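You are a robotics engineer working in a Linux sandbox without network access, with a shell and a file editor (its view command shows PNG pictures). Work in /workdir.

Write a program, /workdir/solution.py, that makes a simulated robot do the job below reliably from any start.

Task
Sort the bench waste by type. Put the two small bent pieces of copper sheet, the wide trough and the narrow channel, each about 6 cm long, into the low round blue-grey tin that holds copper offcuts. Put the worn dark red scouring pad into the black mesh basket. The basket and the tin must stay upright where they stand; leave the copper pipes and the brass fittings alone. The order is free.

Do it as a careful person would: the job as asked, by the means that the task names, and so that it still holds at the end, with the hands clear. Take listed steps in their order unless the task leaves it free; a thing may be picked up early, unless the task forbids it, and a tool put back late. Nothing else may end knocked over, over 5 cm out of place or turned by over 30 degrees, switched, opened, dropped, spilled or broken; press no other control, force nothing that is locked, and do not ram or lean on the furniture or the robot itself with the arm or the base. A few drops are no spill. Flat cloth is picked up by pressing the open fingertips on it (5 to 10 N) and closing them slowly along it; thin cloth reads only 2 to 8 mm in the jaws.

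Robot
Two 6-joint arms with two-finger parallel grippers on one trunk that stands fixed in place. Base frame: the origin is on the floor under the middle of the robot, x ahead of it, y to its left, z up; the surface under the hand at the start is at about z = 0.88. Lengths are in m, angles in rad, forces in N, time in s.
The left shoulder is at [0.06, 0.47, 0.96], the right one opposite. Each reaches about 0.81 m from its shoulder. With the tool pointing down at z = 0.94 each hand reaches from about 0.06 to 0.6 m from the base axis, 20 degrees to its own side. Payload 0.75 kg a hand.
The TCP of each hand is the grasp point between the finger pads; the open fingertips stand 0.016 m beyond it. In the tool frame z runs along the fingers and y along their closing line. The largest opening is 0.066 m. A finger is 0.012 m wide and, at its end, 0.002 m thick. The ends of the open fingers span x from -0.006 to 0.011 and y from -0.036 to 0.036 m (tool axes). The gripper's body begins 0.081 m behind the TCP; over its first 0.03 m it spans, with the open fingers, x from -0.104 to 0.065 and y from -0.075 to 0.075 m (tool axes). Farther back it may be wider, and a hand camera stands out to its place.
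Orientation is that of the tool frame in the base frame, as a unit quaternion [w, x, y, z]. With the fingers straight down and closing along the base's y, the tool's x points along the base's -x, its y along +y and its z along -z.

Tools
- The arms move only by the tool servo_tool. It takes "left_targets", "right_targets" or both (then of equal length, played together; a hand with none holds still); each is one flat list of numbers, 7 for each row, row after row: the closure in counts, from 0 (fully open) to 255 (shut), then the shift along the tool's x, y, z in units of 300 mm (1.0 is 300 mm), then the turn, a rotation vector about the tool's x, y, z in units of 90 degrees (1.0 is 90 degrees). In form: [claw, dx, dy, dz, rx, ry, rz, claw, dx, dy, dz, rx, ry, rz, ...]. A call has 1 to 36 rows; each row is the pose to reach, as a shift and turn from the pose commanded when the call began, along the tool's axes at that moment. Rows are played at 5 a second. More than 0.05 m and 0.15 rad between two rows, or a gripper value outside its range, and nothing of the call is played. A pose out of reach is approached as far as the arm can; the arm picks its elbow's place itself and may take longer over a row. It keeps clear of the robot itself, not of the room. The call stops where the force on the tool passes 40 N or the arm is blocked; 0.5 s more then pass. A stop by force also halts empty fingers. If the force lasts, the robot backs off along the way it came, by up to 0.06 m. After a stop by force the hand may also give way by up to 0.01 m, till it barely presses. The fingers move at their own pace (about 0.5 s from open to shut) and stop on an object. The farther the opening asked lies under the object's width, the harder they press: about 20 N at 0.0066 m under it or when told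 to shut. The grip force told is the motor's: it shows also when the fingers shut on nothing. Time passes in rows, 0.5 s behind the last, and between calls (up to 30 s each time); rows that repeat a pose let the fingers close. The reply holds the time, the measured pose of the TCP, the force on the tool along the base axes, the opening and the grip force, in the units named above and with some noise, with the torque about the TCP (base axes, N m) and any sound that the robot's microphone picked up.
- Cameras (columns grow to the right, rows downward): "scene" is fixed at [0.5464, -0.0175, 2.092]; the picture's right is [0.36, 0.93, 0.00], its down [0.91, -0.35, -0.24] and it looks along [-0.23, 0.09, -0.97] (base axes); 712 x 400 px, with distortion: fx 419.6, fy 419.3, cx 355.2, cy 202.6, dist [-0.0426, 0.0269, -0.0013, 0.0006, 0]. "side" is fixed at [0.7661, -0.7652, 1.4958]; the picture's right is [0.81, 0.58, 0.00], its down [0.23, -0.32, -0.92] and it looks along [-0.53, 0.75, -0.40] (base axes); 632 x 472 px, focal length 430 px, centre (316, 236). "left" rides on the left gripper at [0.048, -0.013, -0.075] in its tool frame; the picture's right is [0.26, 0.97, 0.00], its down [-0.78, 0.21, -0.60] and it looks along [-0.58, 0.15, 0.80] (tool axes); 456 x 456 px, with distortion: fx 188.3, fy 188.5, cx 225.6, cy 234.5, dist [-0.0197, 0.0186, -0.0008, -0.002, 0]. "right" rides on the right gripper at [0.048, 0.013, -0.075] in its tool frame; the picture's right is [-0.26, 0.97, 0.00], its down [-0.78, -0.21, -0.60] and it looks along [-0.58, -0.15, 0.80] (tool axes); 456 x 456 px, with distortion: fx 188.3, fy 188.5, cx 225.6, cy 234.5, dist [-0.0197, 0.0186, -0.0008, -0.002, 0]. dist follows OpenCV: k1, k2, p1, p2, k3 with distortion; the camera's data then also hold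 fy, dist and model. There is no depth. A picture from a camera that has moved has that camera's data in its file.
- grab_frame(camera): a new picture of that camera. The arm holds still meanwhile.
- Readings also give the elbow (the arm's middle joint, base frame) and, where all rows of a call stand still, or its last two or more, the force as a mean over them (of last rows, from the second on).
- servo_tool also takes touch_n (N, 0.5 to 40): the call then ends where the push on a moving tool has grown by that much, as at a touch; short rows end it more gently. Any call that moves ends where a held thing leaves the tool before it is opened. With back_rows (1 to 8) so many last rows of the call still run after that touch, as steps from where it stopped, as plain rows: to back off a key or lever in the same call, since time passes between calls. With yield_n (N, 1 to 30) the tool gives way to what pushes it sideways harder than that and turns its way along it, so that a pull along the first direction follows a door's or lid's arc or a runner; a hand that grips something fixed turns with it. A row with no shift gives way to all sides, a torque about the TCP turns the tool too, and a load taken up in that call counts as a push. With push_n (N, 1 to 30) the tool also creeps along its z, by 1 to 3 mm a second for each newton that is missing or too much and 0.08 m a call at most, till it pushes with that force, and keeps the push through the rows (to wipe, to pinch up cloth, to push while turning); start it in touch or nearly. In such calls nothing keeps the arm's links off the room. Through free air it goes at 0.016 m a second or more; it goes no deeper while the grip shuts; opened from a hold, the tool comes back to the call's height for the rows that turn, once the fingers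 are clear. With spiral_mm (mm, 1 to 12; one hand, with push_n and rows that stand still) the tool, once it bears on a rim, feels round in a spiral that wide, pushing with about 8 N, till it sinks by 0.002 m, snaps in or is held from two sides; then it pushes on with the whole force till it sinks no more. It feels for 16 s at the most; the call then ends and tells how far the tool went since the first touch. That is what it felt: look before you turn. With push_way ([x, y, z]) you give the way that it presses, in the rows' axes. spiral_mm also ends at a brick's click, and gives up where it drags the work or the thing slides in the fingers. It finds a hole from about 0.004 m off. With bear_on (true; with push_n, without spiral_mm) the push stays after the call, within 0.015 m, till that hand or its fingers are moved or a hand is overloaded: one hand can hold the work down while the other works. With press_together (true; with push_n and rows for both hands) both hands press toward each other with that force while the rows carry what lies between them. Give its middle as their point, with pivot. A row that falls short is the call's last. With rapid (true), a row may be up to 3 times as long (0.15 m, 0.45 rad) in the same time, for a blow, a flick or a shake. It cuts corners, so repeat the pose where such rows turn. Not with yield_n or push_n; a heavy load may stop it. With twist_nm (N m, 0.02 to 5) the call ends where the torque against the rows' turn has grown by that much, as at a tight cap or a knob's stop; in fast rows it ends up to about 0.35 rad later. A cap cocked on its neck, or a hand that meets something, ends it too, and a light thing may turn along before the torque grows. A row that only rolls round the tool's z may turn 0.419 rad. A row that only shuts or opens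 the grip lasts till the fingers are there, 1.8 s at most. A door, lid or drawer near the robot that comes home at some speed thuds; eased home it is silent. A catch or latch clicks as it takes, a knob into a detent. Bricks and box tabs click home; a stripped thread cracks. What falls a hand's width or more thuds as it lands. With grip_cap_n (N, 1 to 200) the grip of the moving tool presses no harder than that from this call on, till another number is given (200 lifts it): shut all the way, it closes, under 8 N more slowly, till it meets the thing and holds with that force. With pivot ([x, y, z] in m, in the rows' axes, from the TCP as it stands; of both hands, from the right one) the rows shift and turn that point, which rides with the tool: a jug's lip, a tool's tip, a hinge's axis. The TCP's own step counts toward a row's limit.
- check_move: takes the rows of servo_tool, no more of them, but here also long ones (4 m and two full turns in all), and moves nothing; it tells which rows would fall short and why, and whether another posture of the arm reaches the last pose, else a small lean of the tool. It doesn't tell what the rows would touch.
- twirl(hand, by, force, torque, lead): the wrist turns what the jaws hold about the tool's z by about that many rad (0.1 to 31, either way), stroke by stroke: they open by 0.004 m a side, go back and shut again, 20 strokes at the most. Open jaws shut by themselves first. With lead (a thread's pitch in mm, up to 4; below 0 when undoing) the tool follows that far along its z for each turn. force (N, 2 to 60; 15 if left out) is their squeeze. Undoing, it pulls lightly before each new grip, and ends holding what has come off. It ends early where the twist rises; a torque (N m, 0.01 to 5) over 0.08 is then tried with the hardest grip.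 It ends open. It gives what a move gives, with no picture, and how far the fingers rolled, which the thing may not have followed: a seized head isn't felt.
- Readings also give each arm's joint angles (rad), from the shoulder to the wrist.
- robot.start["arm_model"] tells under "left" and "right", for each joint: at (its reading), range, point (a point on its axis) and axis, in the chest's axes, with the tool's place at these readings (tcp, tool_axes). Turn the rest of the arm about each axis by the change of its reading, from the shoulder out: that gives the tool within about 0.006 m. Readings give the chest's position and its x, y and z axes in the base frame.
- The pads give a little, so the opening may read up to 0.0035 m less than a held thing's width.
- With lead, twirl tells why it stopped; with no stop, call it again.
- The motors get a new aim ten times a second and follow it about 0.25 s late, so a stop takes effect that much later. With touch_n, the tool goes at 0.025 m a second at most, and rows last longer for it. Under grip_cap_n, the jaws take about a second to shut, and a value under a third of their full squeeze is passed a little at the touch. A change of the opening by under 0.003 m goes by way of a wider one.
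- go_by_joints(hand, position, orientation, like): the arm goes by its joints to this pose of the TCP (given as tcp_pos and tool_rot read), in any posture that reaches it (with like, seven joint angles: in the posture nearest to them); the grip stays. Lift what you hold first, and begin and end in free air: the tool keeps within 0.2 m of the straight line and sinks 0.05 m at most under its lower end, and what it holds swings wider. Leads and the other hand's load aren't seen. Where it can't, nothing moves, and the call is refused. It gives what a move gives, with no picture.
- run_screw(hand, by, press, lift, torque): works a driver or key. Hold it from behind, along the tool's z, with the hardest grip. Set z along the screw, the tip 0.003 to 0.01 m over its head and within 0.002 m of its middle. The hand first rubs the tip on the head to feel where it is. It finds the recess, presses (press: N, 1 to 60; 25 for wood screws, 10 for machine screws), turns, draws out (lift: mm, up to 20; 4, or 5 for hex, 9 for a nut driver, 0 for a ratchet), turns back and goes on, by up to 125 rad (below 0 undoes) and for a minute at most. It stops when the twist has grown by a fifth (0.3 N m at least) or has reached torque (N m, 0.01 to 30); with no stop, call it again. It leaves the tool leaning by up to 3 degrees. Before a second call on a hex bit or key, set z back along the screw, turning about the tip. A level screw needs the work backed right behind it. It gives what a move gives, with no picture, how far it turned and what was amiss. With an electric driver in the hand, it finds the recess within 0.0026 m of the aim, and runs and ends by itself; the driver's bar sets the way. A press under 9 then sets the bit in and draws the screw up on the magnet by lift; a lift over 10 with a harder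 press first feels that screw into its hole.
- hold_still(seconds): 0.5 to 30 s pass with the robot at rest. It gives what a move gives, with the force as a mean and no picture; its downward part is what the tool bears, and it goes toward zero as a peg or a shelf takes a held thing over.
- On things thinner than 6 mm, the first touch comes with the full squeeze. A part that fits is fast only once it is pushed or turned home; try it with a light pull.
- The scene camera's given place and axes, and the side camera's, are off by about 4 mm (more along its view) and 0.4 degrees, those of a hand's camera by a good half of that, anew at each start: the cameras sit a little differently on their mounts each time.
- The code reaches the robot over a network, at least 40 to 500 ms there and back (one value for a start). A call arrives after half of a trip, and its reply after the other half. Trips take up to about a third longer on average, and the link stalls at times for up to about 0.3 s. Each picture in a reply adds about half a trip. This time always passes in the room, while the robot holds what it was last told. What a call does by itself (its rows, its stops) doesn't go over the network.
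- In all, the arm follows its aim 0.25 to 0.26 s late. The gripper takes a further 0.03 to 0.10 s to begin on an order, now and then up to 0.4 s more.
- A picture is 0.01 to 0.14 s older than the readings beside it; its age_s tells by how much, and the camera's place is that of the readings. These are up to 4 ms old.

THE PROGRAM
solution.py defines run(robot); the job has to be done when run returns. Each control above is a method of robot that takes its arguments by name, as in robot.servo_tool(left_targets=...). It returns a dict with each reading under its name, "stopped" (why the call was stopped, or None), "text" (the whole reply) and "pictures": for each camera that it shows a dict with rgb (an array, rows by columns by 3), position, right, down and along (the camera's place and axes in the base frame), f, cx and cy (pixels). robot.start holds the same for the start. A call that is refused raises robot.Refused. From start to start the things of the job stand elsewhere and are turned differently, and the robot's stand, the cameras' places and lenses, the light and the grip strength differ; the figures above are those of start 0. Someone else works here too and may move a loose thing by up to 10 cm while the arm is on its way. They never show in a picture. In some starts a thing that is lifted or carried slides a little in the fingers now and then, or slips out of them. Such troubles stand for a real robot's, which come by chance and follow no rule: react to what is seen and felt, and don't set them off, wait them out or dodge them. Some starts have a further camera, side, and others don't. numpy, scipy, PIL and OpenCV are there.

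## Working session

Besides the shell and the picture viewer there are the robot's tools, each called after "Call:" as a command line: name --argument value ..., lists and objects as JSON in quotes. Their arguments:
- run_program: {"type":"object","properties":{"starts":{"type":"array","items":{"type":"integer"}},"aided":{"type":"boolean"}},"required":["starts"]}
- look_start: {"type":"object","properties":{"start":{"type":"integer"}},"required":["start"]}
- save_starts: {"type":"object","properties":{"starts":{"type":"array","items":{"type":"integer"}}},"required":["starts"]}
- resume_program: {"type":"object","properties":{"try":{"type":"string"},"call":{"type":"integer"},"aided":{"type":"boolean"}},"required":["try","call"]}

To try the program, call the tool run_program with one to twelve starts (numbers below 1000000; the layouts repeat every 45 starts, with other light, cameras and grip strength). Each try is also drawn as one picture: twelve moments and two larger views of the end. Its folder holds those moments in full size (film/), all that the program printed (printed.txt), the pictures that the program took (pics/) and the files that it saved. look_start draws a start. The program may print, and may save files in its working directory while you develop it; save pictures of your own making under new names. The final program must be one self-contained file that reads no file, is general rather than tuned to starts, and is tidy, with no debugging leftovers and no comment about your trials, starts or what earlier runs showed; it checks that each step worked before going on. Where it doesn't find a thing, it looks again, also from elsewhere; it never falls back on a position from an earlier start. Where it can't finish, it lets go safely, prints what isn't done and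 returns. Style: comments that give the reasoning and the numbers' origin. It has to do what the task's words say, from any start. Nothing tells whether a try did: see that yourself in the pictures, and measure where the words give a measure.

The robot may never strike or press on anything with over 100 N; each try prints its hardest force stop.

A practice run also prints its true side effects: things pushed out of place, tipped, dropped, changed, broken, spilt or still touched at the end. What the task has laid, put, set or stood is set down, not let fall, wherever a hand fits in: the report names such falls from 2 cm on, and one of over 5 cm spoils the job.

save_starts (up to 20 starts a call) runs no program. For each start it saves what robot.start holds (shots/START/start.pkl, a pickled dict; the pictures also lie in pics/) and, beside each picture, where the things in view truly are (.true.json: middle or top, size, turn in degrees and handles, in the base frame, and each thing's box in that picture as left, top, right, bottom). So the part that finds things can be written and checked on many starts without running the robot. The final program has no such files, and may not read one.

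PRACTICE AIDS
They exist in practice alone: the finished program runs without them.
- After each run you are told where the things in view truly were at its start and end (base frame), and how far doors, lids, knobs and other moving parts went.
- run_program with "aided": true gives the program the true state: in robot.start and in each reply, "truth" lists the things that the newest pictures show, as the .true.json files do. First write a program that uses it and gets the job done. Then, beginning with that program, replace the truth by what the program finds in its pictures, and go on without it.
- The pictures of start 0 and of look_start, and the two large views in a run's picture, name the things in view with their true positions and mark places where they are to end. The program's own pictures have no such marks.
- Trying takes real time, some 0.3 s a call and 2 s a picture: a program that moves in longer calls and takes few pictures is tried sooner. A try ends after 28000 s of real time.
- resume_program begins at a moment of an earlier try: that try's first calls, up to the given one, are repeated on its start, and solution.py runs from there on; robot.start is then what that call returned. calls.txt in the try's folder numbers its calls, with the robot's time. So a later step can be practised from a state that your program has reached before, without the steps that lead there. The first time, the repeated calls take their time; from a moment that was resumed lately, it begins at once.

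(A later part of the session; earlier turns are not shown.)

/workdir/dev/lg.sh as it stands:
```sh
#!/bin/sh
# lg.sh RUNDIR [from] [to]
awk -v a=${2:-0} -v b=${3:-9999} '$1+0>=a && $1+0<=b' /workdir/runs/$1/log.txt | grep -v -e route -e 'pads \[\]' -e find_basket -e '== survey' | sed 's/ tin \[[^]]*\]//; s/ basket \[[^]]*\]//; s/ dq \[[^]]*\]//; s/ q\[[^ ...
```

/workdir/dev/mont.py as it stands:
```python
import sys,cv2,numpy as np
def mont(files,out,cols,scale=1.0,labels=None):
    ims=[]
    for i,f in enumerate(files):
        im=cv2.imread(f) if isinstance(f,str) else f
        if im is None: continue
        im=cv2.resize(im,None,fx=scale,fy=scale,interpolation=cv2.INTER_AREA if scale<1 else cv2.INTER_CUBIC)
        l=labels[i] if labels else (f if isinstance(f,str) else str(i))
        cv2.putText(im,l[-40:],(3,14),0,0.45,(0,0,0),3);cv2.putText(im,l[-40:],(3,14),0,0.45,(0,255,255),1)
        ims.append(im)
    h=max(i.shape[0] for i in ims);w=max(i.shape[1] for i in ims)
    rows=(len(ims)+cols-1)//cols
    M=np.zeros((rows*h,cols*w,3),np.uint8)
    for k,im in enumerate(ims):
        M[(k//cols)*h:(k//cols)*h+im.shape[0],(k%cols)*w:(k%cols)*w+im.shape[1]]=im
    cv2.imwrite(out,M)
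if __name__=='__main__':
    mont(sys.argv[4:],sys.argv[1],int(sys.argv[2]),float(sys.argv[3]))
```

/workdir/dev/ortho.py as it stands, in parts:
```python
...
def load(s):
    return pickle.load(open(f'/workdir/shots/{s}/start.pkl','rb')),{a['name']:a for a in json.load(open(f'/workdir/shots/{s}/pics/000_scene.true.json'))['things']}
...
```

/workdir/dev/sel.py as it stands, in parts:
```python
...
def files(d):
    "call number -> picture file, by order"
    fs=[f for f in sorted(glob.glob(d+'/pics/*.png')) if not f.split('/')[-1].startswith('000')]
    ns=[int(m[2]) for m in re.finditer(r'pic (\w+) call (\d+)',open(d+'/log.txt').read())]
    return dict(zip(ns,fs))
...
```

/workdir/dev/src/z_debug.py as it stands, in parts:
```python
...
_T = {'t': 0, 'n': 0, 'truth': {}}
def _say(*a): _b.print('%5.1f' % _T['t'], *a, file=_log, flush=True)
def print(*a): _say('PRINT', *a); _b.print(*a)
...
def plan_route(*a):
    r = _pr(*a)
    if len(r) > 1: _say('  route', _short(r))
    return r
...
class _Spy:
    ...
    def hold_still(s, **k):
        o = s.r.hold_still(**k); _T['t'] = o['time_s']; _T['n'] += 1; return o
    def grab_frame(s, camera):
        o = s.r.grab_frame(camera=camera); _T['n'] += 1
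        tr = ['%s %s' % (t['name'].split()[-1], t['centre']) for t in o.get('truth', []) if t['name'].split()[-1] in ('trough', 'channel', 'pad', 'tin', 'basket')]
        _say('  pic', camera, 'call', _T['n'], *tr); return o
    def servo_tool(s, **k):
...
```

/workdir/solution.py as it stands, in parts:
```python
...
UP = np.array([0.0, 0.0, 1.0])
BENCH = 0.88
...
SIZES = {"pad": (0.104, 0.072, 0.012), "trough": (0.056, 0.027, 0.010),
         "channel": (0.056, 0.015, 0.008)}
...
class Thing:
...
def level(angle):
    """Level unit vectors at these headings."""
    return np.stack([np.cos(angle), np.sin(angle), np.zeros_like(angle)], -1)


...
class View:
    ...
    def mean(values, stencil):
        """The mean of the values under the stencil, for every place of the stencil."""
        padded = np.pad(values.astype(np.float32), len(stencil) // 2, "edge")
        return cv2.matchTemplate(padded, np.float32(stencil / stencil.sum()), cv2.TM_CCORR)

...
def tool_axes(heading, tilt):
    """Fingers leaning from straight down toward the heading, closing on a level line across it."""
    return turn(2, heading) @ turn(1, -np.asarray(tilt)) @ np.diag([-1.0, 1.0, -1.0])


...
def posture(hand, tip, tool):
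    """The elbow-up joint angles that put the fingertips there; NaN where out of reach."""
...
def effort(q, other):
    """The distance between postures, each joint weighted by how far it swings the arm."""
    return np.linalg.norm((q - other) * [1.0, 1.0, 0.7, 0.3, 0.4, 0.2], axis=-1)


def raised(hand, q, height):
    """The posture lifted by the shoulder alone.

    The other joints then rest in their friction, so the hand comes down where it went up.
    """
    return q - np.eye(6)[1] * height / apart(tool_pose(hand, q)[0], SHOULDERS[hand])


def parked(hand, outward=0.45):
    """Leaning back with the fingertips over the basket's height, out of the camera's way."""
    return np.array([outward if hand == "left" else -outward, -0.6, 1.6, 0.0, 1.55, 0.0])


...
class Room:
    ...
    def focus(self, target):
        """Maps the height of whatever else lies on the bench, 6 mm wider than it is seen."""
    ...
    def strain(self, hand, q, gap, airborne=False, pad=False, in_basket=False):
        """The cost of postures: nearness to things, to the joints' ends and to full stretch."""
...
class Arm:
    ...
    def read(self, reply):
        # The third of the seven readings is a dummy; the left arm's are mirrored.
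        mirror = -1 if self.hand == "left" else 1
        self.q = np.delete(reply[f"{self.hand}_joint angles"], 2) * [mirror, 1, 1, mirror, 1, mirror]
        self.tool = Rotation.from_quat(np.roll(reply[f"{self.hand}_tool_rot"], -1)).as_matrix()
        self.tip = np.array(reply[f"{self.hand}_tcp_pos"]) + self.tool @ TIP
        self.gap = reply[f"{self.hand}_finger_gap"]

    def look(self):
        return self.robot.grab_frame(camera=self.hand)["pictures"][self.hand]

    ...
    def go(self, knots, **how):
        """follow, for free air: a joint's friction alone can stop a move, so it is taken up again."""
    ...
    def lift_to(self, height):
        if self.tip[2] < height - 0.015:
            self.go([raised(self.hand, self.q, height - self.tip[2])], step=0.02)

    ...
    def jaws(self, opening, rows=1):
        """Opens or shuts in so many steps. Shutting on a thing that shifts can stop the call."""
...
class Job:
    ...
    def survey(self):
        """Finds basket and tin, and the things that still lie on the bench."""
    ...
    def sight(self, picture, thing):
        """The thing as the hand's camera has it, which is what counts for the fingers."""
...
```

View /workdir/view/a.png

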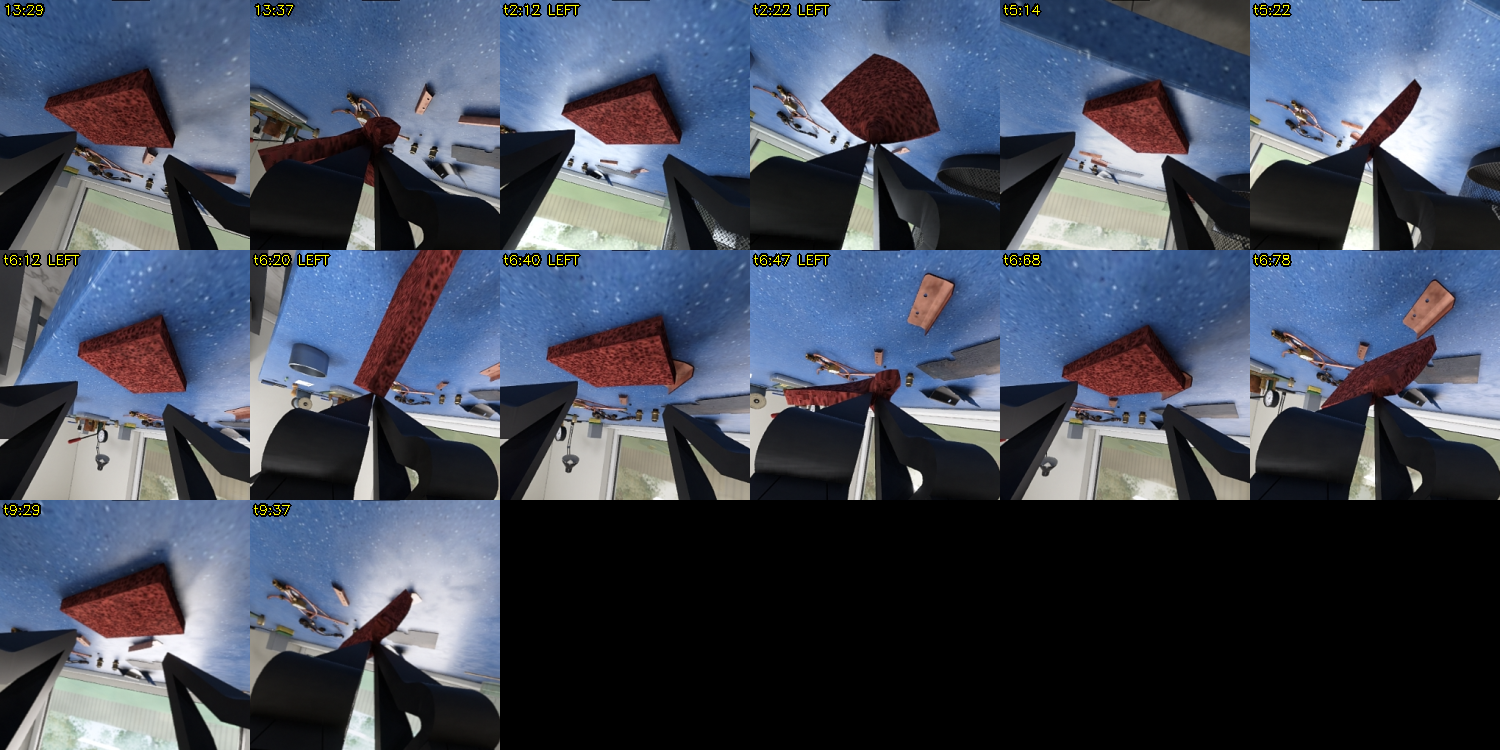

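```bash
cd /workdir/runs; cat 006_start0/printed.txt | cut -c1-260 | head -40; tail -45 006_start0/solution.py; cd ../dev; sh lg.sh 018_start6 8 32
```

```text
  5.0 r go [ 0.3216 -0.1128  0.9685] [-0.6  3.2  2.5] lead [ -4   2 -13   1  -2 -13] F [-8.0, -12.0, -2.9] g 0.0659 0.1 
  6.5 r go [ 0.3207 -0.1162  0.9267] [-1.5 -0.2  0.7] lead [-7  3  3  6 -8 -5] F [-0.1, 1.9, 5.9] g 0.0659 0.1 
  7.5 r go [ 0.3213 -0.117   0.9172] [-0.9 -1.   1.2] lead [-6  6 -1  7 -5 -3] F [0.2, 1.5, 5.8] g 0.0659 0.1 
 10.4 r grip [ 0.3221 -0.1164  0.9035]  lead [ -5  -9 -26   6  42  -2] F [0.7, 1.9, 9.5] g 0.0659 0.1 
0.003, -0.335, 0.0, 1.585, 0.002, 1.901, -0.003]
left_elbow: [0.0158, 0.471, 1.2643]
right_tcp_pos: [0.3221, -0.1164, 0.9035]
right_tool_rot: [0.006, -0.551, 0.835, 0.002]
right_ft_force: [0.7, 1.9, 9.5]
right_mean force: [0.39, 2.1, 7.58]
right_ft_torque: [-0.3, 0.24, 0.08]
right_finger_gap: 0.0659
right_grip_force: 0.1
right_joint angles: [0.934, 0.36, 0.0, 1.611, 0.0, 1.159, -0.234]
right_elbow: [0.1559, -0.3399, 1.2199]
right joints allow a turn about the tool's z of: [3.142, -2.793]
chest position: [0.0, -0.0001, 0.96]
chest axes: [[1.0, 0.0, 0.0001], [0.0, 1.0, 0.0], [-0.0001, 0.0, 1.0]]
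{'name': 'scouring pad', 'centre': [0.332, -0.093, 0.886], 'corners': [[0.383, -0.06, 0.886], [0.319, -0.034, 0.886], [0.282, -0.125, 0.886], [0.346, -0.151, 0.886]], 'top_z': 0.893}
 20.4 r grip [ 0.3227 -0.1158  0.9028]  lead [ -4  -8 -30   4  52  -2] F [-0.8, -0.9, 12.2] g 0.0031 2.8 
{'name': 'scouring pad', 'centre': [0.332, -0.093, 0.89], 'corners': [[0.382, -0.059, 0.892], [0.317, -0.035, 0.89], [0.286, -0.126, 0.893], [0.345, -0.149, 0.89]], 'top_z': 0.902}
 23.0 r go [ 0.3236 -0.1158  0.9276] [  0.9   0.  -95.2] lead [  -2  -79 -274    3  334   -2] F [0.9, 1.6, 5.7] g 0.0 15.8 stopped in row 4 (right hand): the held thing left the tool; the commanded pose is now the measured one
{'name': 'scouring pad', 'centre': [0.335, -0.094, 0.886], 'corners': [[0.383, -0.059, 0.886], [0.319, -0.037, 0.886], [0.287, -0.13, 0.886], [0.352, -0.152, 0.886]], 'top_z': 0.892}
 25.0 r sync [ 0.3239 -0.1158  0.9266] [ 0.3  0.  -1. ] lead [  2 -21  -4  -4   0   4] F [4.3, 5.9, 1.7] g 0.0 15.5 
 26.8 r go [ 0.3237 -0.1163  1.022 ] [-0.2 -0.5 -4.6] lead [  1 -34 -28  -1  16   3] F [0.9, 1.1, -7.6] g 0.0 16.3 
{'name': 'scouring pad', 'centre': [0.335, -0.094, 0.886], 'corners': [[0.383, -0.059, 0.886], [0.319, -0.037, 0.886], [0.287, -0.13, 0.886], [0.352, -0.152, 0.886]], 'top_z': 0.892}
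import sys
sys.path.insert(0,'/workdir/dev')
from arm0 import *
def run(robot):
    a=Arm(robot,'right')
    T={t['name']:t for t in robot.start['truth']}
    C=np.array(T['scouring pad']['corners']);c=C.mean(0)
    e=max([C[1]-C[0],C[2]-C[1]],key=np.linalg.norm);e/=np.linalg.norm(e)
    if e@(c-SH['right'])<0:e=-e
    R=toolR(np.arctan2(e[1],e[0]))
    g=c-0.025*e+np.array([-0.003,0.003,0])*0
    a.go(g+[0,0,.08],R);a.go(g+[0,0,.04],R);a.go(g+[0,0,.03],R);a.pic()
    a.grip([0]*8,push_n=6);a.pic();print(a.o['text'][-600:]);print(a.truth['scouring pad'])
    a.grip([int(x) for x in np.linspace(20,255,14)]+[255]*3,push_n=6);a.pic();a.pic('side');print(a.truth['scouring pad'])
    a.go(a.p+[0,0,.12],R);a.pic();a.pic('side');print(a.truth['scouring pad'])
    a.sync()
    a.go(a.p+[0,0,.1],R);a.pic();a.pic('side');print(a.truth['scouring pad'])
    pickle.dump(LOG,open('log.pkl','wb'))
 12.3 l go [0.311 0.3 1.215] err [ 1. 2. -2.] F [-1. 1. 4.] g 0.066 
 12.3 pic scene call 6 trough [0.494, -0.111, 0.884] channel [0.552, -0.231, 0.884] pad [0.275, -0.164, 0.886]
 16.0 l go [0.237 0.045 1.263] err [ 2. -1. 4.] F [-2. 11. -9.] g 0.066 
 16.0 pic scene call 8 trough [0.494, -0.111, 0.884] channel [0.552, -0.231, 0.884] pad [0.275, -0.164, 0.886]
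 19.7 l go [ 0.245 -0.149 0.967] err [-5. -3. -4.] F [-3. 16. -0.] g 0.066 
 19.7 pic left call 10 trough [0.494, -0.111, 0.884] channel [0.552, -0.231, 0.884] pad [0.275, -0.164, 0.886]
 19.7 pads [pad(0.2715 -0.1600 a172 s0.81)] 
 19.7 near_corner pad(0.2778 -0.1595 a172 s0.82) 
 19.7 plan_grip Touch(left c0.00 tilt45 hd-53 d0.503 gap0.066) 
 21.7 l go [ 0.249 -0.142 0.925] err [ 2. -1. 5.] F [ 1. -0. 4.] g 0.066 
 21.7 pic left call 12 trough [0.494, -0.111, 0.884] channel [0.552, -0.231, 0.884] pad [0.275, -0.164, 0.886]
 21.7 near_corner pad(0.2829 -0.1575 a172 s0.82) 
 21.7 plan_grip Touch(left c0.00 tilt45 hd-53 d0.502 gap0.066) 
 24.2 l go [ 0.253 -0.133 0.893] err [ 1. 4. -4.] F [-1. -2. 4.] g 0.066 
 28.5 l land [ 0.253 -0.132 0.886] low 0.872 893.4 888.5 886.0 886.1 885.9 F [-3. 9. 5.]
 31.9 l jaws [ 0.254 -0.132 0.884] F [-3. 4. 7.] g 0.0078 14.2
```

```bash
mkdir -p /workdir/dev/exp; cd /workdir/dev; cat > exp/padx.py <<'E'

# ---- pad grip experiments
def _truthpad(r):
    o = r.grab_frame(camera='scene')
    t = [t for t in o['truth'] if 'pad' in t['name']][0]
    return t
def padthing(t):
    C = np.array(t['corners']); e = max([C[1]-C[0]+C[2]-C[3], C[2]-C[1]+C[3]-C[0]], key=np.linalg.norm)
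    return Thing('pad', np.append(C.mean(0)[:2], BENCH), np.arctan2(e[1], e[0]))
def plan(job, hand, th, kind, inside, gap, tilt, roll, along=0.0):
    """returns q, side (+1: the outer finger is at +y)"""
    best = None
    L, W, _ = SIZES['pad']
    for k in range(4):
        n = th.angle + k*np.pi/2          # outward normal of the edge
        half, other = (L/2, W/2) if k % 2 == 0 else (W/2, L/2)
        for s in (1, -1):
            if kind == 'corner':
                if s < 0: continue
                corner = th.centre + half*level(n) + other*level(n+np.pi/2)
                heading = n + np.pi/4 + np.pi
                p = corner + inside*level(heading)
            else:
                if kind == 'short' and k % 2 or kind == 'long' and not k % 2: continue
                heading = n - s*np.pi/2   # tool y = left of the heading = s*normal
                p = th.centre + (half - inside + gap/2)*level(n)
                if along: p = p - (other - along)*level(heading)
            R = Rotation.from_rotvec(-s*roll*level(heading)).as_matrix() @ tool_axes(heading, tilt)
            q = posture(hand, p + (0.006*abs(np.sin(tilt)) + gap/2*np.sin(roll))*UP, R)
            c = job.room.strain(hand, q[None], gap)[0] + 0.1*np.nan_to_num(effort(q, parked(hand)))
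            if best is None or c < best[0]: best = (c, q, s)
    return best
def trial(job, spy, hand, kind, inside, gap, tilt, roll=0, push=10, anchor=1.0, rows=12, along=0.0, rise=0.0):
    _say('=====', hand, kind, 'inside', inside, 'gap', gap, 'tilt', tilt, 'roll', roll, 'push', push, 'anchor', anchor, 'along', along)
    arm = job.arms[hand]; r = spy.r; tilt, roll = np.radians([tilt, roll])
    th = padthing(_truthpad(r)); _T['n'] += 1
    job.room.things = [th]; job.room.focus(th); job.room.heights[:] = 0
    c, q, s = plan(job, hand, th, kind, inside, gap, tilt, roll, along)
    if c > 2: _say('unreachable', c); return
    arm.go(plan_route(job.room, hand, arm.q, raised(hand, q, 0.085), 0.066, False), opening=0.066)
    try: seen = job.sight(arm.look(), th)
    except Setback: seen = th
    c, q, s = plan(job, hand, seen, kind, inside, gap, tilt, roll, along)
    arm.go([raised(hand, q, 0.05), raised(hand, q, 0.03), raised(hand, q, 0.018)], step=0.012, opening=gap)
    def call(rowlist, **k):
        way = (arm.tool.T @ -UP).tolist()
        o = spy.servo_tool(**{hand + '_targets': np.ravel(rowlist).tolist()}, push_n=push, push_way=way, **k); arm.read(o); return o
    cl = lambda g: float(np.rint(255*(1 - g/0.066)))
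    call([[cl(gap), 0, 0, 0, 0, 0, 0]]*10)
    arm.look()
    gs = list(np.linspace(gap, 0, rows+1)[1:]) + [0]*2
    o = call([[cl(g), 0, -s*anchor*(gap - max(g, 0.012))/2/0.3, 0, 0, 0, 0] for g in gs])
    if o['stopped']:
        o = call([[255, 0, 0, 0, 0, 0, 0]]*3)
    arm.look(); arm.opening = 0.0; arm.aim = arm.q.copy()
    gaps = [arm.gap]
    try:
        arm.go([raised(hand, arm.q, 0.05)], step=0.01); gaps.append(arm.gap)
        arm.go([raised(hand, arm.q, 0.09)], step=0.02); gaps.append(arm.gap)
        arm.read(spy.hold_still(seconds=3.0)); gaps.append(arm.gap)
    except Stopped as e: gaps.append('LOST')
    arm.look()
    if 'side' in r.start['pictures']: spy.grab_frame('side')
    t = _truthpad(r); _T['n'] += 1
    C = (np.array(t['corners']) - arm.tip) @ arm.tool
    _say('RESULT', gaps, 'grip', _T['o'][hand + '_grip_force'], 'z', t['centre'][2], 'corners in tool', (C*1000).round().astype(int).tolist())
    try:
        arm.go([raised(hand, q, 0.05), raised(hand, q, 0.022)], step=0.015)
    except Stopped: pass
    arm.jaws(0.06, rows=2)
    arm.lift_to(BENCH + 0.12)
def run(robot):
    spy = _Spy(robot); job = Job(spy)
    for arm in job.arms.values():
        arm.go([posture(arm.hand, arm.tip + 0.045 * UP, arm.tool), parked(arm.hand)])
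    job.survey()
    for t in TRIALS:
        try: trial(job, spy, **t)
        except Exception: _say(_tb.format_exc())
E
cat > exp/t1.py <<'E'
TRIALS = [dict(hand='right', kind='short', inside=0.030, gap=0.042, tilt=0, roll=8, push=12),
 dict(hand='right', kind='short', inside=0.030, gap=0.042, tilt=0, roll=14, push=22),
 dict(hand='right', kind='long', inside=0.050, gap=0.062, tilt=0, roll=6, push=15),
 dict(hand='right', kind='long', inside=0.022, gap=0.034, tilt=0, roll=15, push=12),
 dict(hand='right', kind='corner', inside=0.042, gap=0.066, tilt=0, push=20, anchor=0),
 dict(hand='right', kind='long', inside=0.069, gap=0.066, tilt=0, push=25, anchor=0),
 dict(hand='right', kind='corner', inside=0.03, gap=0.066, tilt=0, push=6, anchor=0),
]
E
cat > exp/mk.sh <<'E'
cd /workdir/dev; cat src/[a-g]_*.py src/z_debug.py exp/padx.py exp/$1.py > /workdir/solution.py; python3 -m py_compile /workdir/solution.py
E
sh exp/mk.sh t1; python3 -c "
import pickle,glob
for s in range(12):
    d=pickle.load(open('/workdir/shots/%d/start.pkl'%s,'rb'));print(s,list(d['pictures']))"
```

```text
0 ['scene', 'right', 'left', 'side']
1 ['scene', 'right', 'left', 'side']
2 ['scene', 'right', 'left', 'side']
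3 ['scene', 'right', 'left', 'side']
4 ['scene', 'right', 'left', 'side']
5 ['scene', 'right', 'left', 'side']
6 ['scene', 'right', 'left', 'side']
7 ['scene', 'right', 'left', 'side']
8 ['scene', 'right', 'left', 'side']
9 ['scene', 'right', 'left', 'side']
10 ['scene', 'right', 'left', 'side']
11 ['scene', 'right', 'left', 'side']
```

Call:
run_program --starts '[0]' --aided true

```text
start 0: the program ran to its end; ended at 258 s after 124 calls; force stops 1, the hardest at 40 N; side effects: none; picture: runs/019_start0/film.png
truly, at the start (base frame, m): copper trough middle [0.504, -0.043, 0.884], turned 49.0 degrees; scrap tin middle [0.371, -0.274, 0.903], turned 46.0 degrees; copper channel middle [0.572, -0.168, 0.884], turned 166.0 degrees; scouring pad middle [0.332, -0.093, 0.886]; waste paper basket middle [0.42, 0.159, 1.025], turned -6.0 degrees; wire brush middle [0.26, 0.52, 0.9], turned -88.0 degrees; copper boiler plate middle [0.499, 0.46, 0.883], turned -90.0 degrees; pipe offcut middle [0.383, -0.285, 0.887], turned 46.0 degrees; pipe offcut middle [0.371, -0.273, 0.887], turned 46.0 degrees; pipe offcut middle [0.359, -0.262, 0.887], turned 46.0 degrees; union nut on the gauge pipe middle [0.483, -0.306, 0.886], turned -89.0 degrees; steel cab side middle [0.497, 0.63, 0.881], turned -90.0 degrees; pressure gauge middle [0.552, -0.317, 0.89], turned -89.0 degrees; bent copper pipe middle [0.56, -0.383, 0.887], turned -90.0 degrees; thick copper pipe middle [0.544, -0.295, 0.887], turned -90.0 degrees; timer dial middle [0.621, 0.486, 0.918], turned to 0.0 degrees (shut 0.0, open 120.0)
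truly, at the end (base frame, m): copper trough middle [0.504, -0.043, 0.884], turned 49.0 degrees; scrap tin middle [0.371, -0.274, 0.903], turned 46.0 degrees; copper channel middle [0.572, -0.168, 0.884], turned 166.0 degrees; scouring pad middle [0.339, -0.095, 0.886]; waste paper basket middle [0.42, 0.159, 1.025], turned -6.0 degrees; pipe offcut middle [0.359, -0.262, 0.887], turned 46.0 degrees; pipe offcut middle [0.371, -0.273, 0.887], turned 46.0 degrees; pipe offcut middle [0.383, -0.285, 0.887], turned 46.0 degrees; union nut on the gauge pipe middle [0.483, -0.306, 0.886], turned -89.0 degrees; thin copper pipe middle [0.57, -0.301, 0.882], turned -90.0 degrees; pressure gauge middle [0.552, -0.317, 0.89], turned -89.0 degrees; thick copper pipe middle [0.544, -0.295, 0.887], turned -90.0 degrees; valve adjuster middle [0.656, -0.17, 0.909], turned to 0.0 degrees (shut -180.0, open 180.0); safety valve middle [0.656, -0.17, 0.894], turned -90.0 degrees; wire brush middle [0.26, 0.52, 0.9], turned -88.0 degrees; tread plate middle [0.651, -0.057, 0.883], turned -90.0 degrees
truly, parts that move: timer dial turns from 0 (shut) to 120 (open) degrees: 0 at the start, 0 to 0 on the way, 0 at the end; vice jaw slides from 0 (shut) to 80 (open) mm: 0 at the start, 0 to 0 on the way, 0 at the end; vice screw bar turns from 0 (shut) to 200 (open) degrees: 0 at the start, 0 to 0 on the way, 0 at the end; valve adjuster turns from -180 (shut) to 180 (open) degrees: 0 at the start, 0 to 0 on the way, 0 at the end; valve adjuster turns from -180 (shut) to 180 (open) degrees: 0 at the start, 0 to 0 on the way, 0 at the end; valve adjuster turns from -180 (shut) to 180 (open) degrees: -0 at the start, -0 to -0 on the way, -0 at the end
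```

```bash
cd /workdir/dev; cat > exp/v.py <<'E'
# v.py RUN size : per trial the last hand pictures + side crop
import sys,glob,re;sys.path.insert(0,'/workdir/dev')
import cv2,numpy as np
from sel import *
from mont import mont
d='/workdir/runs/'+sys.argv[1];S=int(sys.argv[2])
F=files(d);log=open(d+'/log.txt').read();ims=[];L=[]
for i,blk in enumerate(log.split('=====')[1:]):
    print(i,blk.split('\n')[0]);
    for l in blk.split('\n'):
        if 'RESULT' in l or 'STOP' in l or 'Error' in l or 'unreach' in l: print('    ',l[:190])
        if 'jaws' in l and '-v' in sys.argv: print('    ',l[:120])
    ns=[int(x) for x in re.findall(r'pic (?:left|right) call (\d+)',blk)][-3:]
    for n in ns:
        ims.append(cv2.resize(cv2.imread(F[n])[0:340,58:398],(S,S),interpolation=cv2.INTER_AREA));L.append('%d:%d'%(i,n))
mont(ims,'/workdir/view/a.png',6,1,L)
E
python3 exp/v.py 019_start0 250 -v
```

```text
0  right short inside 0.03 gap 0.042 tilt 0 roll 8 push 12 anchor 1.0 along 0.0
      19.8 r jaws [ 0.316 -0.132  0.886] F [-2. -1. 14.] g 0.0425 0.2
      28.8 r jaws [ 0.323 -0.117  0.883] F [-5. -7. 17.] g 0.007 10.2
      37.6 RESULT [0.007, 0.0032, 0.003, 0.003] grip 20.4 z 0.993 corners in tool [[-26, 64, 67], [41, 53, 70], [33, -8, -6], [-34, -4, -3]]
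      43.4 r jaws [ 0.315 -0.135  0.902] F [-1.  1.  4.] g 0.0602 0.0
1  right short inside 0.03 gap 0.042 tilt 0 roll 14 push 22 anchor 1.0 along 0.0
      53.1 r jaws [ 0.319 -0.132  0.889] F [-6. -8. 23.] g 0.0435 2.9
      55.3 r jaws [ 0.32  -0.131  0.886] F [ 2.  2. -0.] g 0.022 2.4
      55.3 STOP call 27 stopped in row 5 (right hand): the force on the tool passed its limit at 40 N (the readings are from after the stop); the commanded pose is now the measured one
      57.8 r jaws [ 0.324 -0.125  0.884] F [-4. -5. 29.] g 0.008 12.7
      66.5 RESULT [0.008, 0.0025, 0.0024, 0.0024] grip 15.5 z 0.992 corners in tool [[-23, 61, 74], [44, 61, 68], [37, -7, -3], [-29, -7, 3]]
      71.9 r jaws [ 0.316 -0.135  0.905] F [-8. -8. -1.] g 0.0603 0.1
2  right long inside 0.05 gap 0.062 tilt 0 roll 6 push 15 anchor 1.0 along 0.0
      91.0 r jaws [ 0.335 -0.096  0.885] F [ 4.  5. 20.] g 0.0621 0.2
      95.8 r jaws [ 0.312 -0.091  0.885] F [ 7.  7. 20.] g 0.0087 12.8
     104.0 RESULT [0.0087, 0.0082, 0.0082, 0.0082] grip 12.7 z 1.011 corners in tool [[-45, -27, -3], [-42, 33, 26], [47, 12, 1], [46, -17, -22]]
     109.8 r jaws [ 0.335 -0.098  0.903] F [-7. -8.  1.] g 0.0604 0.1
3  right long inside 0.022 gap 0.034 tilt 0 roll 15 push 12 anchor 1.0 along 0.0
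     126.2 r jaws [ 0.348 -0.092  0.888] F [ 4.  1. 15.] g 0.0336 0.1
     139.9 r jaws [ 0.339 -0.089  0.887] F [ 8.  7. 17.] g 0.0087 9.6
     148.1 RESULT [0.0087, 0.0068, 0.0068, 0.0068] grip 5.6 z 1.003 corners in tool [[39, 19, -1], [43, -42, 30], [-53, -46, 35], [-57, 14, 2]]
     153.7 r jaws [ 0.35  -0.092  0.903] F [-0.  0.  2.] g 0.0597 0.0
4  right corner inside 0.042 gap 0.066 tilt 0 roll 0 push 20 anchor 0 along 0.0
     168.6 r jaws [ 0.322 -0.104  0.884] F [ 2.  3. 26.] g 0.0659 0.3
     178.9 r jaws [ 0.323 -0.103  0.885] F [ 1.  2. 24.] g 0.005 4.3
     181.4 STOP call 84 stopped in row 6 (right hand): the held thing left the tool; the commanded pose is now the measured one
     181.4 RESULT [0.005, 'LOST'] grip 15.8 z 0.886 corners in tool [[-68, 7, 30], [-24, 59, 27], [50, -6, 14], [5, -57, 17]]
     186.4 r jaws [ 0.318 -0.107  0.903] F [-6. -8.  0.] g 0.0601 0.1
5  right long inside 0.069 gap 0.066 tilt 0 roll 0 push 25 anchor 0 along 0.0
     203.8 r jaws [ 0.329 -0.09   0.884] F [ 2.  0. 30.] g 0.066 0.0
     208.4 r jaws [ 0.345 -0.088  0.883] F [ 7. -3. 29.] g 0.0087 16.5
     217.1 RESULT [0.0087, 0.0077, 0.007, 0.0071] grip 15.2 z 0.999 corners in tool [[32, 17, 30], [42, -22, -13], [-45, -27, -26], [-47, 36, 7]]
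     222.7 r jaws [ 0.328 -0.088  0.904] F [-4. -4.  3.] g 0.0598 0.2
6  right corner inside 0.03 gap 0.066 tilt 0 roll 0 push 6 anchor 0 along 0.0
     240.4 r jaws [ 0.339 -0.121  0.888] F [ 2.  2. 10.] g 0.0659 0.1
     249.6 r jaws [ 0.339 -0.12   0.886] F [ 2.  1. 11.] g 0.0039 2.6
     251.7 STOP call 118 stopped in row 4 (right hand): the held thing left the tool; the commanded pose is now the measured one
     251.7 RESULT [0.0039, 'LOST'] grip 15.4 z 0.886 corners in tool [[-29, -68, 27], [-78, -21, 24], [-11, 50, 16], [39, 3, 18]]
     256.5 r jaws [ 0.339 -0.123  0.902] F [-2. -2.  2.] g 0.0601 0.0
```

View /workdir/view/a.png

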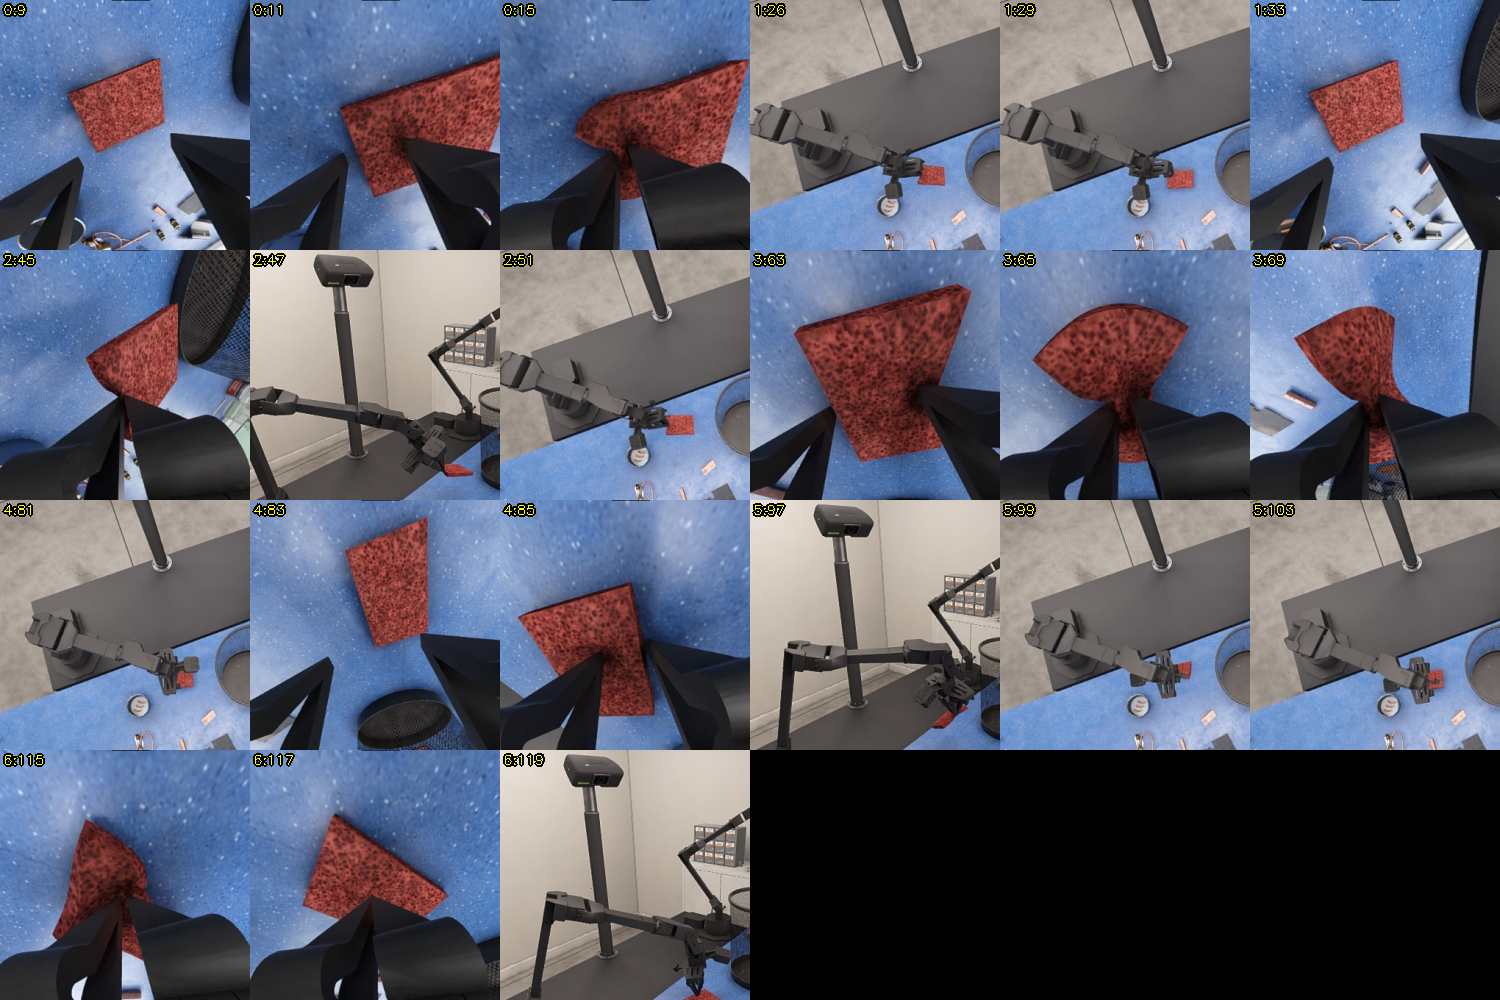

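```bash
cd /workdir/dev; cat sel.py | head -20; ls /workdir/runs/019_start0/pics | grep png | tr '\n' ' '; cat > exp/v.py <<'E'
# v.py RUN size : per trial the last hand pictures + side crop
import sys,glob,re;sys.path.insert(0,'/workdir/dev')
import cv2,numpy as np
from mont import mont
d='/workdir/runs/'+sys.argv[1];S=int(sys.argv[2])
log=open(d+'/log.txt').read();ims=[];L=[]
H=sorted(glob.glob(d+'/pics/*_left.png')+glob.glob(d+'/pics/*_right.png'));H=[h for h in H if '/000_' not in h]
k=len(re.findall(r'pic (?:left|right) call',log.split('=====')[0]))
for i,blk in enumerate(log.split('=====')[1:]):
    print(i,blk.split('\n')[0]);
    for l in blk.split('\n'):
        if 'RESULT' in l or 'STOP' in l or 'Error' in l or 'unreach' in l: print('    ',l[:190])
        if 'jaws' in l and '-v' in sys.argv: print('    ',l[:120])
    n=len(re.findall(r'pic (?:left|right) call (\d+)',blk));k+=n
    for j in range(k-3,k) if n>=3 else []:
        ims.append(cv2.resize(cv2.imread(H[j])[0:340,58:398],(S,S),interpolation=cv2.INTER_AREA));L.append('%d'%i)
mont(ims,'/workdir/view/a.png',6,1,L)
E
python3 exp/v.py 019_start0 250 >/dev/null
```

```text
# montage of the pictures taken just before log lines matching a word
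import sys,glob,re;sys.path.insert(0,'/workdir/dev')
import cv2,numpy as np
from mont import mont
def calls(d,word):
    out=[];last=None
    for l in open(d+'/log.txt'):
        m=re.search(r'pic (\w+) call (\d+)',l)
        if m:last=m
        elif word in l and last and (not out or out[-1][0]!=int(last[2])):out.append((int(last[2]),last[1],l))
    return out
def files(d):
    "call number -> picture file, by order"
    fs=[f for f in sorted(glob.glob(d+'/pics/*.png')) if not f.split('/')[-1].startswith('000')]
    ns=[int(m[2]) for m in re.finditer(r'pic (\w+) call (\d+)',open(d+'/log.txt').read())]
    return dict(zip(ns,fs))
if __name__=='__main__':
    ims=[];L=[];S=int(sys.argv[4])
    for d in sorted(glob.glob('/workdir/runs/'+sys.argv[1]+'*')):
        F=files(d)
000_left.png 000_right.png 000_scene.png 000_side.png 004_scene.png 005_scene.png 007_right.png 012_right.png 015_right.png 020_right.png 021_side.png 022_scene.png 027_scene.png 029_right.png 033_right.png 036_right.png 042_right.png 043_side.png 044_scene.png 049_scene.png 051_right.png 057_right.png 059_right.png 065_right.png 066_side.png 067_scene.png 072_scene.png 074_right.png 079_right.png 083_right.png 088_right.png 089_side.png 090_scene.png 094_scene.png 097_right.png 101_right.png 104_right.png 106_right.png 107_side.png 108_scene.png 112_scene.png 114_right.png 119_right.png 121_right.png 126_right.png 127_side.png 128_scene.png 132_scene.png 135_right.png 139_right.png 141_right.png 144_right.png 145_side.png 146_scene.png 
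```

View /workdir/view/a.png

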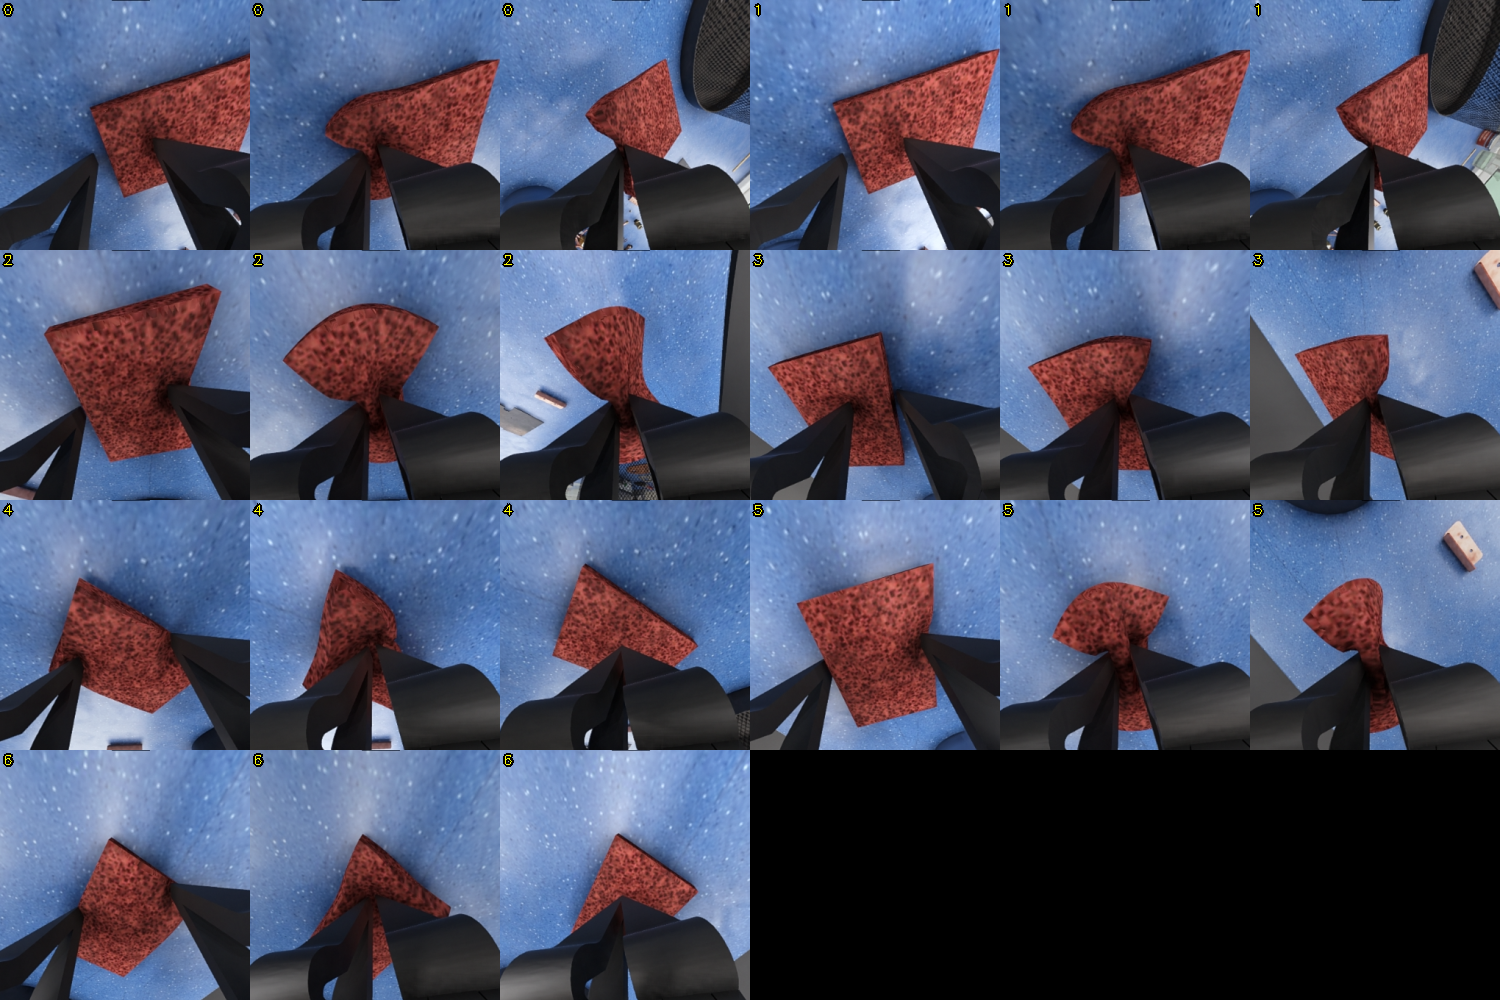

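```bash
cd /workdir/dev; python3 - <<'E'
import json,glob,numpy as np
for s in range(35):
    f=glob.glob('/workdir/shots/%d/pics/*scene.true.json'%s)[0]
    T=json.load(open(f));T=T if isinstance(T,list) else T.get('things',T)
    p=[t for t in T if 'pad' in t['name']];b=[t for t in T if 'basket' in t['name']][0]
    if not p: print(s,'none');continue
    p=p[0];C=np.array(p['corners']);e=max([C[1]-C[0],C[2]-C[1]],key=np.linalg.norm);c=C.mean(0)
    d=c[:2]-[0.06,0.47];be=np.degrees(np.arctan2(d[1],d[0]));a=np.degrees(np.arctan2(e[1],e[0]))
    print(s,c[:2].round(3),'dist %.3f bearing %.0f rel %.0f'%(np.linalg.norm(d),be,(a-be+90)%180-90),'basket',b['centre'][:2])
E
```

```text
0 [ 0.332 -0.093] dist 0.625 bearing -64 rel -49 basket [0.42, 0.159]
1 [ 0.293 -0.137] dist 0.650 bearing -69 rel -15 basket [0.418, 0.136]
2 [ 0.296 -0.036] dist 0.558 bearing -65 rel 19 basket [0.427, 0.235]
3 [ 0.256 -0.063] dist 0.568 bearing -70 rel 47 basket [0.36, 0.225]
4 [0.338 0.047] dist 0.506 bearing -57 rel 31 basket [0.438, 0.295]
5 [ 0.31  -0.044] dist 0.572 bearing -64 rel -73 basket [0.378, 0.243]
6 [ 0.275 -0.164] dist 0.669 bearing -71 rel 56 basket [0.448, 0.175]
7 [ 0.399 -0.067] dist 0.635 bearing -58 rel 55 basket [0.381, 0.228]
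8 [ 0.346 -0.036] dist 0.581 bearing -61 rel -58 basket [0.365, 0.226]
9 [ 0.444 -0.02 ] dist 0.623 bearing -52 rel -37 basket [0.405, 0.263]
10 [0.365 0.031] dist 0.535 bearing -55 rel 79 basket [0.39, 0.279]
11 [ 0.281 -0.042] dist 0.558 bearing -67 rel 48 basket [0.423, 0.212]
12 [ 0.332 -0.097] dist 0.629 bearing -64 rel 16 basket [0.404, 0.268]
13 [ 0.488 -0.086] dist 0.702 bearing -52 rel -48 basket [0.456, 0.203]
14 [0.313 0.023] dist 0.514 bearing -60 rel -71 basket [0.383, 0.255]
15 [ 0.292 -0.117] dist 0.631 bearing -68 rel -13 basket [0.392, 0.174]
16 [ 0.254 -0.156] dist 0.655 bearing -73 rel -85 basket [0.376, 0.234]
17 [ 0.386 -0.126] dist 0.679 bearing -61 rel -23 basket [0.413, 0.195]
18 [ 0.493 -0.092] dist 0.709 bearing -52 rel -39 basket [0.498, 0.16]
19 [ 0.426 -0.088] dist 0.667 bearing -57 rel 83 basket [0.472, 0.177]
20 [ 0.387 -0.141] dist 0.693 bearing -62 rel 69 basket [0.49, 0.126]
21 [ 0.283 -0.163] dist 0.671 bearing -71 rel -5 basket [0.425, 0.107]
22 [0.382 0.173] dist 0.438 bearing -43 rel -66 basket [0.457, 0.476]
23 [0.4  0.03] dist 0.556 bearing -52 rel 24 basket [0.383, 0.258]
24 [ 0.315 -0.148] dist 0.669 bearing -68 rel -87 basket [0.433, 0.188]
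25 [ 0.321 -0.11 ] dist 0.636 bearing -66 rel -0 basket [0.395, 0.21]
26 [0.358 0.03 ] dist 0.531 bearing -56 rel -40 basket [0.402, 0.277]
27 [ 0.272 -0.197] dist 0.700 bearing -72 rel -82 basket [0.318, 0.108]
28 [0.272 0.062] dist 0.460 bearing -63 rel -42 basket [0.346, 0.331]
29 [ 0.278 -0.02 ] dist 0.536 bearing -66 rel -62 basket [0.434, 0.291]
30 [ 0.405 -0.173] dist 0.730 bearing -62 rel -84 basket [0.426, 0.092]
31 [ 0.361 -0.211] dist 0.745 bearing -66 rel -58 basket [0.397, 0.181]
32 [ 0.428 -0.091] dist 0.671 bearing -57 rel 16 basket [0.427, 0.158]
33 [0.332 0.011] dist 0.534 bearing -59 rel 9 basket [0.425, 0.247]
34 [ 0.368 -0.035] dist 0.592 bearing -59 rel -3 basket [0.393, 0.251]
```

```bash
cd /workdir/dev; cat > exp/t2.py <<'E'
_c = dict(hand='left', kind='long', gap=0.066, tilt=45)
if True:
  TRIALS = [dict(_c, inside=0.057, push=8, anchor=0, along=0.04),
   dict(_c, inside=0.057, push=4, anchor=0, along=0.025),
   dict(_c, inside=0.057, push=8, anchor=0, along=0.025, roll=5),
   dict(_c, inside=0.045, push=8, anchor=0, along=0.025),
   dict(_c, inside=0.057, push=8, anchor=0, along=0.015),
   dict(_c, inside=0.057, push=12, anchor=0, along=0.025, rows=5),
   dict(_c, inside=0.069, push=8, anchor=0, along=0.025),
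  ]
E
sh exp/mk.sh t2
```

```text
(no output)
```

Call:
run_program --starts '[34]' --aided true

```text
start 34: the program ran to its end; ended at 98 s after 59 calls; force stops 0; side effects: none; picture: runs/020_start34/film.png
truly, at the start (base frame, m): copper trough middle [0.555, -0.015, 0.884], turned -87.0 degrees; scrap tin middle [0.366, -0.294, 0.903], turned 141.0 degrees; copper channel middle [0.48, -0.013, 0.884], turned -113.0 degrees; scouring pad middle [0.368, -0.035, 0.886]; waste paper basket middle [0.393, 0.251, 1.025], turned -155.0 degrees; wire brush middle [0.26, 0.62, 0.9], turned -88.0 degrees; pipe offcut middle [0.355, -0.307, 0.887], turned 141.0 degrees; pipe offcut middle [0.365, -0.294, 0.887], turned 141.0 degrees; pipe offcut middle [0.376, -0.281, 0.887], turned 141.0 degrees; copper boiler plate middle [0.499, 0.56, 0.883], turned -90.0 degrees; steel parts tray middle [0.54, -0.56, 0.891], turned 0.0 degrees; pen middle [0.3, -0.78, 0.885], turned -85.0 degrees; union nut on the bent pipe middle [0.525, -0.264, 0.885], turned -90.0 degrees; index card middle [0.385, -0.765, 0.88], turned -87.0 degrees; timer dial middle [0.621, 0.586, 0.918], turned to 0.0 degrees (shut 0.0, open 120.0); steel cab side middle [0.497, 0.73, 0.881], turned -90.0 degrees
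truly, at the end (base frame, m): copper trough middle [0.555, -0.015, 0.884], turned -87.0 degrees; scrap tin middle [0.366, -0.294, 0.903], turned 141.0 degrees; copper channel middle [0.48, -0.013, 0.884], turned -113.0 degrees; scouring pad middle [0.377, -0.004, 0.886]; waste paper basket middle [0.393, 0.251, 1.025], turned -155.0 degrees; union nut on the gauge pipe middle [0.483, -0.206, 0.886], turned -89.0 degrees; pipe offcut middle [0.376, -0.281, 0.887], turned 141.0 degrees; thin copper pipe middle [0.57, -0.201, 0.882], turned -90.0 degrees; pipe offcut middle [0.365, -0.294, 0.887], turned 141.0 degrees; thick copper pipe middle [0.544, -0.195, 0.887], turned -90.0 degrees; pressure gauge middle [0.552, -0.217, 0.89], turned -89.0 degrees; pipe offcut middle [0.355, -0.307, 0.887], turned 141.0 degrees; valve adjuster middle [0.656, -0.07, 0.909], turned to 0.0 degrees (shut -180.0, open 180.0); tread plate middle [0.651, 0.043, 0.883], turned -90.0 degrees; safety valve middle [0.656, -0.07, 0.894], turned -90.0 degrees; union nut on the bent pipe middle [0.525, -0.264, 0.885], turned -90.0 degrees
truly, parts that move: timer dial turns from 0 (shut) to 120 (open) degrees: 0 at the start, 0 to 0 on the way, 0 at the end; pump lever turns from 0 (shut) to 30 (open) degrees: -0 at the start, -0 to -0 on the way, -0 at the end; valve adjuster turns from -180 (shut) to 180 (open) degrees: 0 at the start, 0 to 0 on the way, 0 at the end; valve adjuster turns from -180 (shut) to 180 (open) degrees: 0 at the start, 0 to 0 on the way, 0 at the end; valve adjuster turns from -180 (shut) to 180 (open) degrees: -0 at the start, -0 to -0 on the way, -0 at the end
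```

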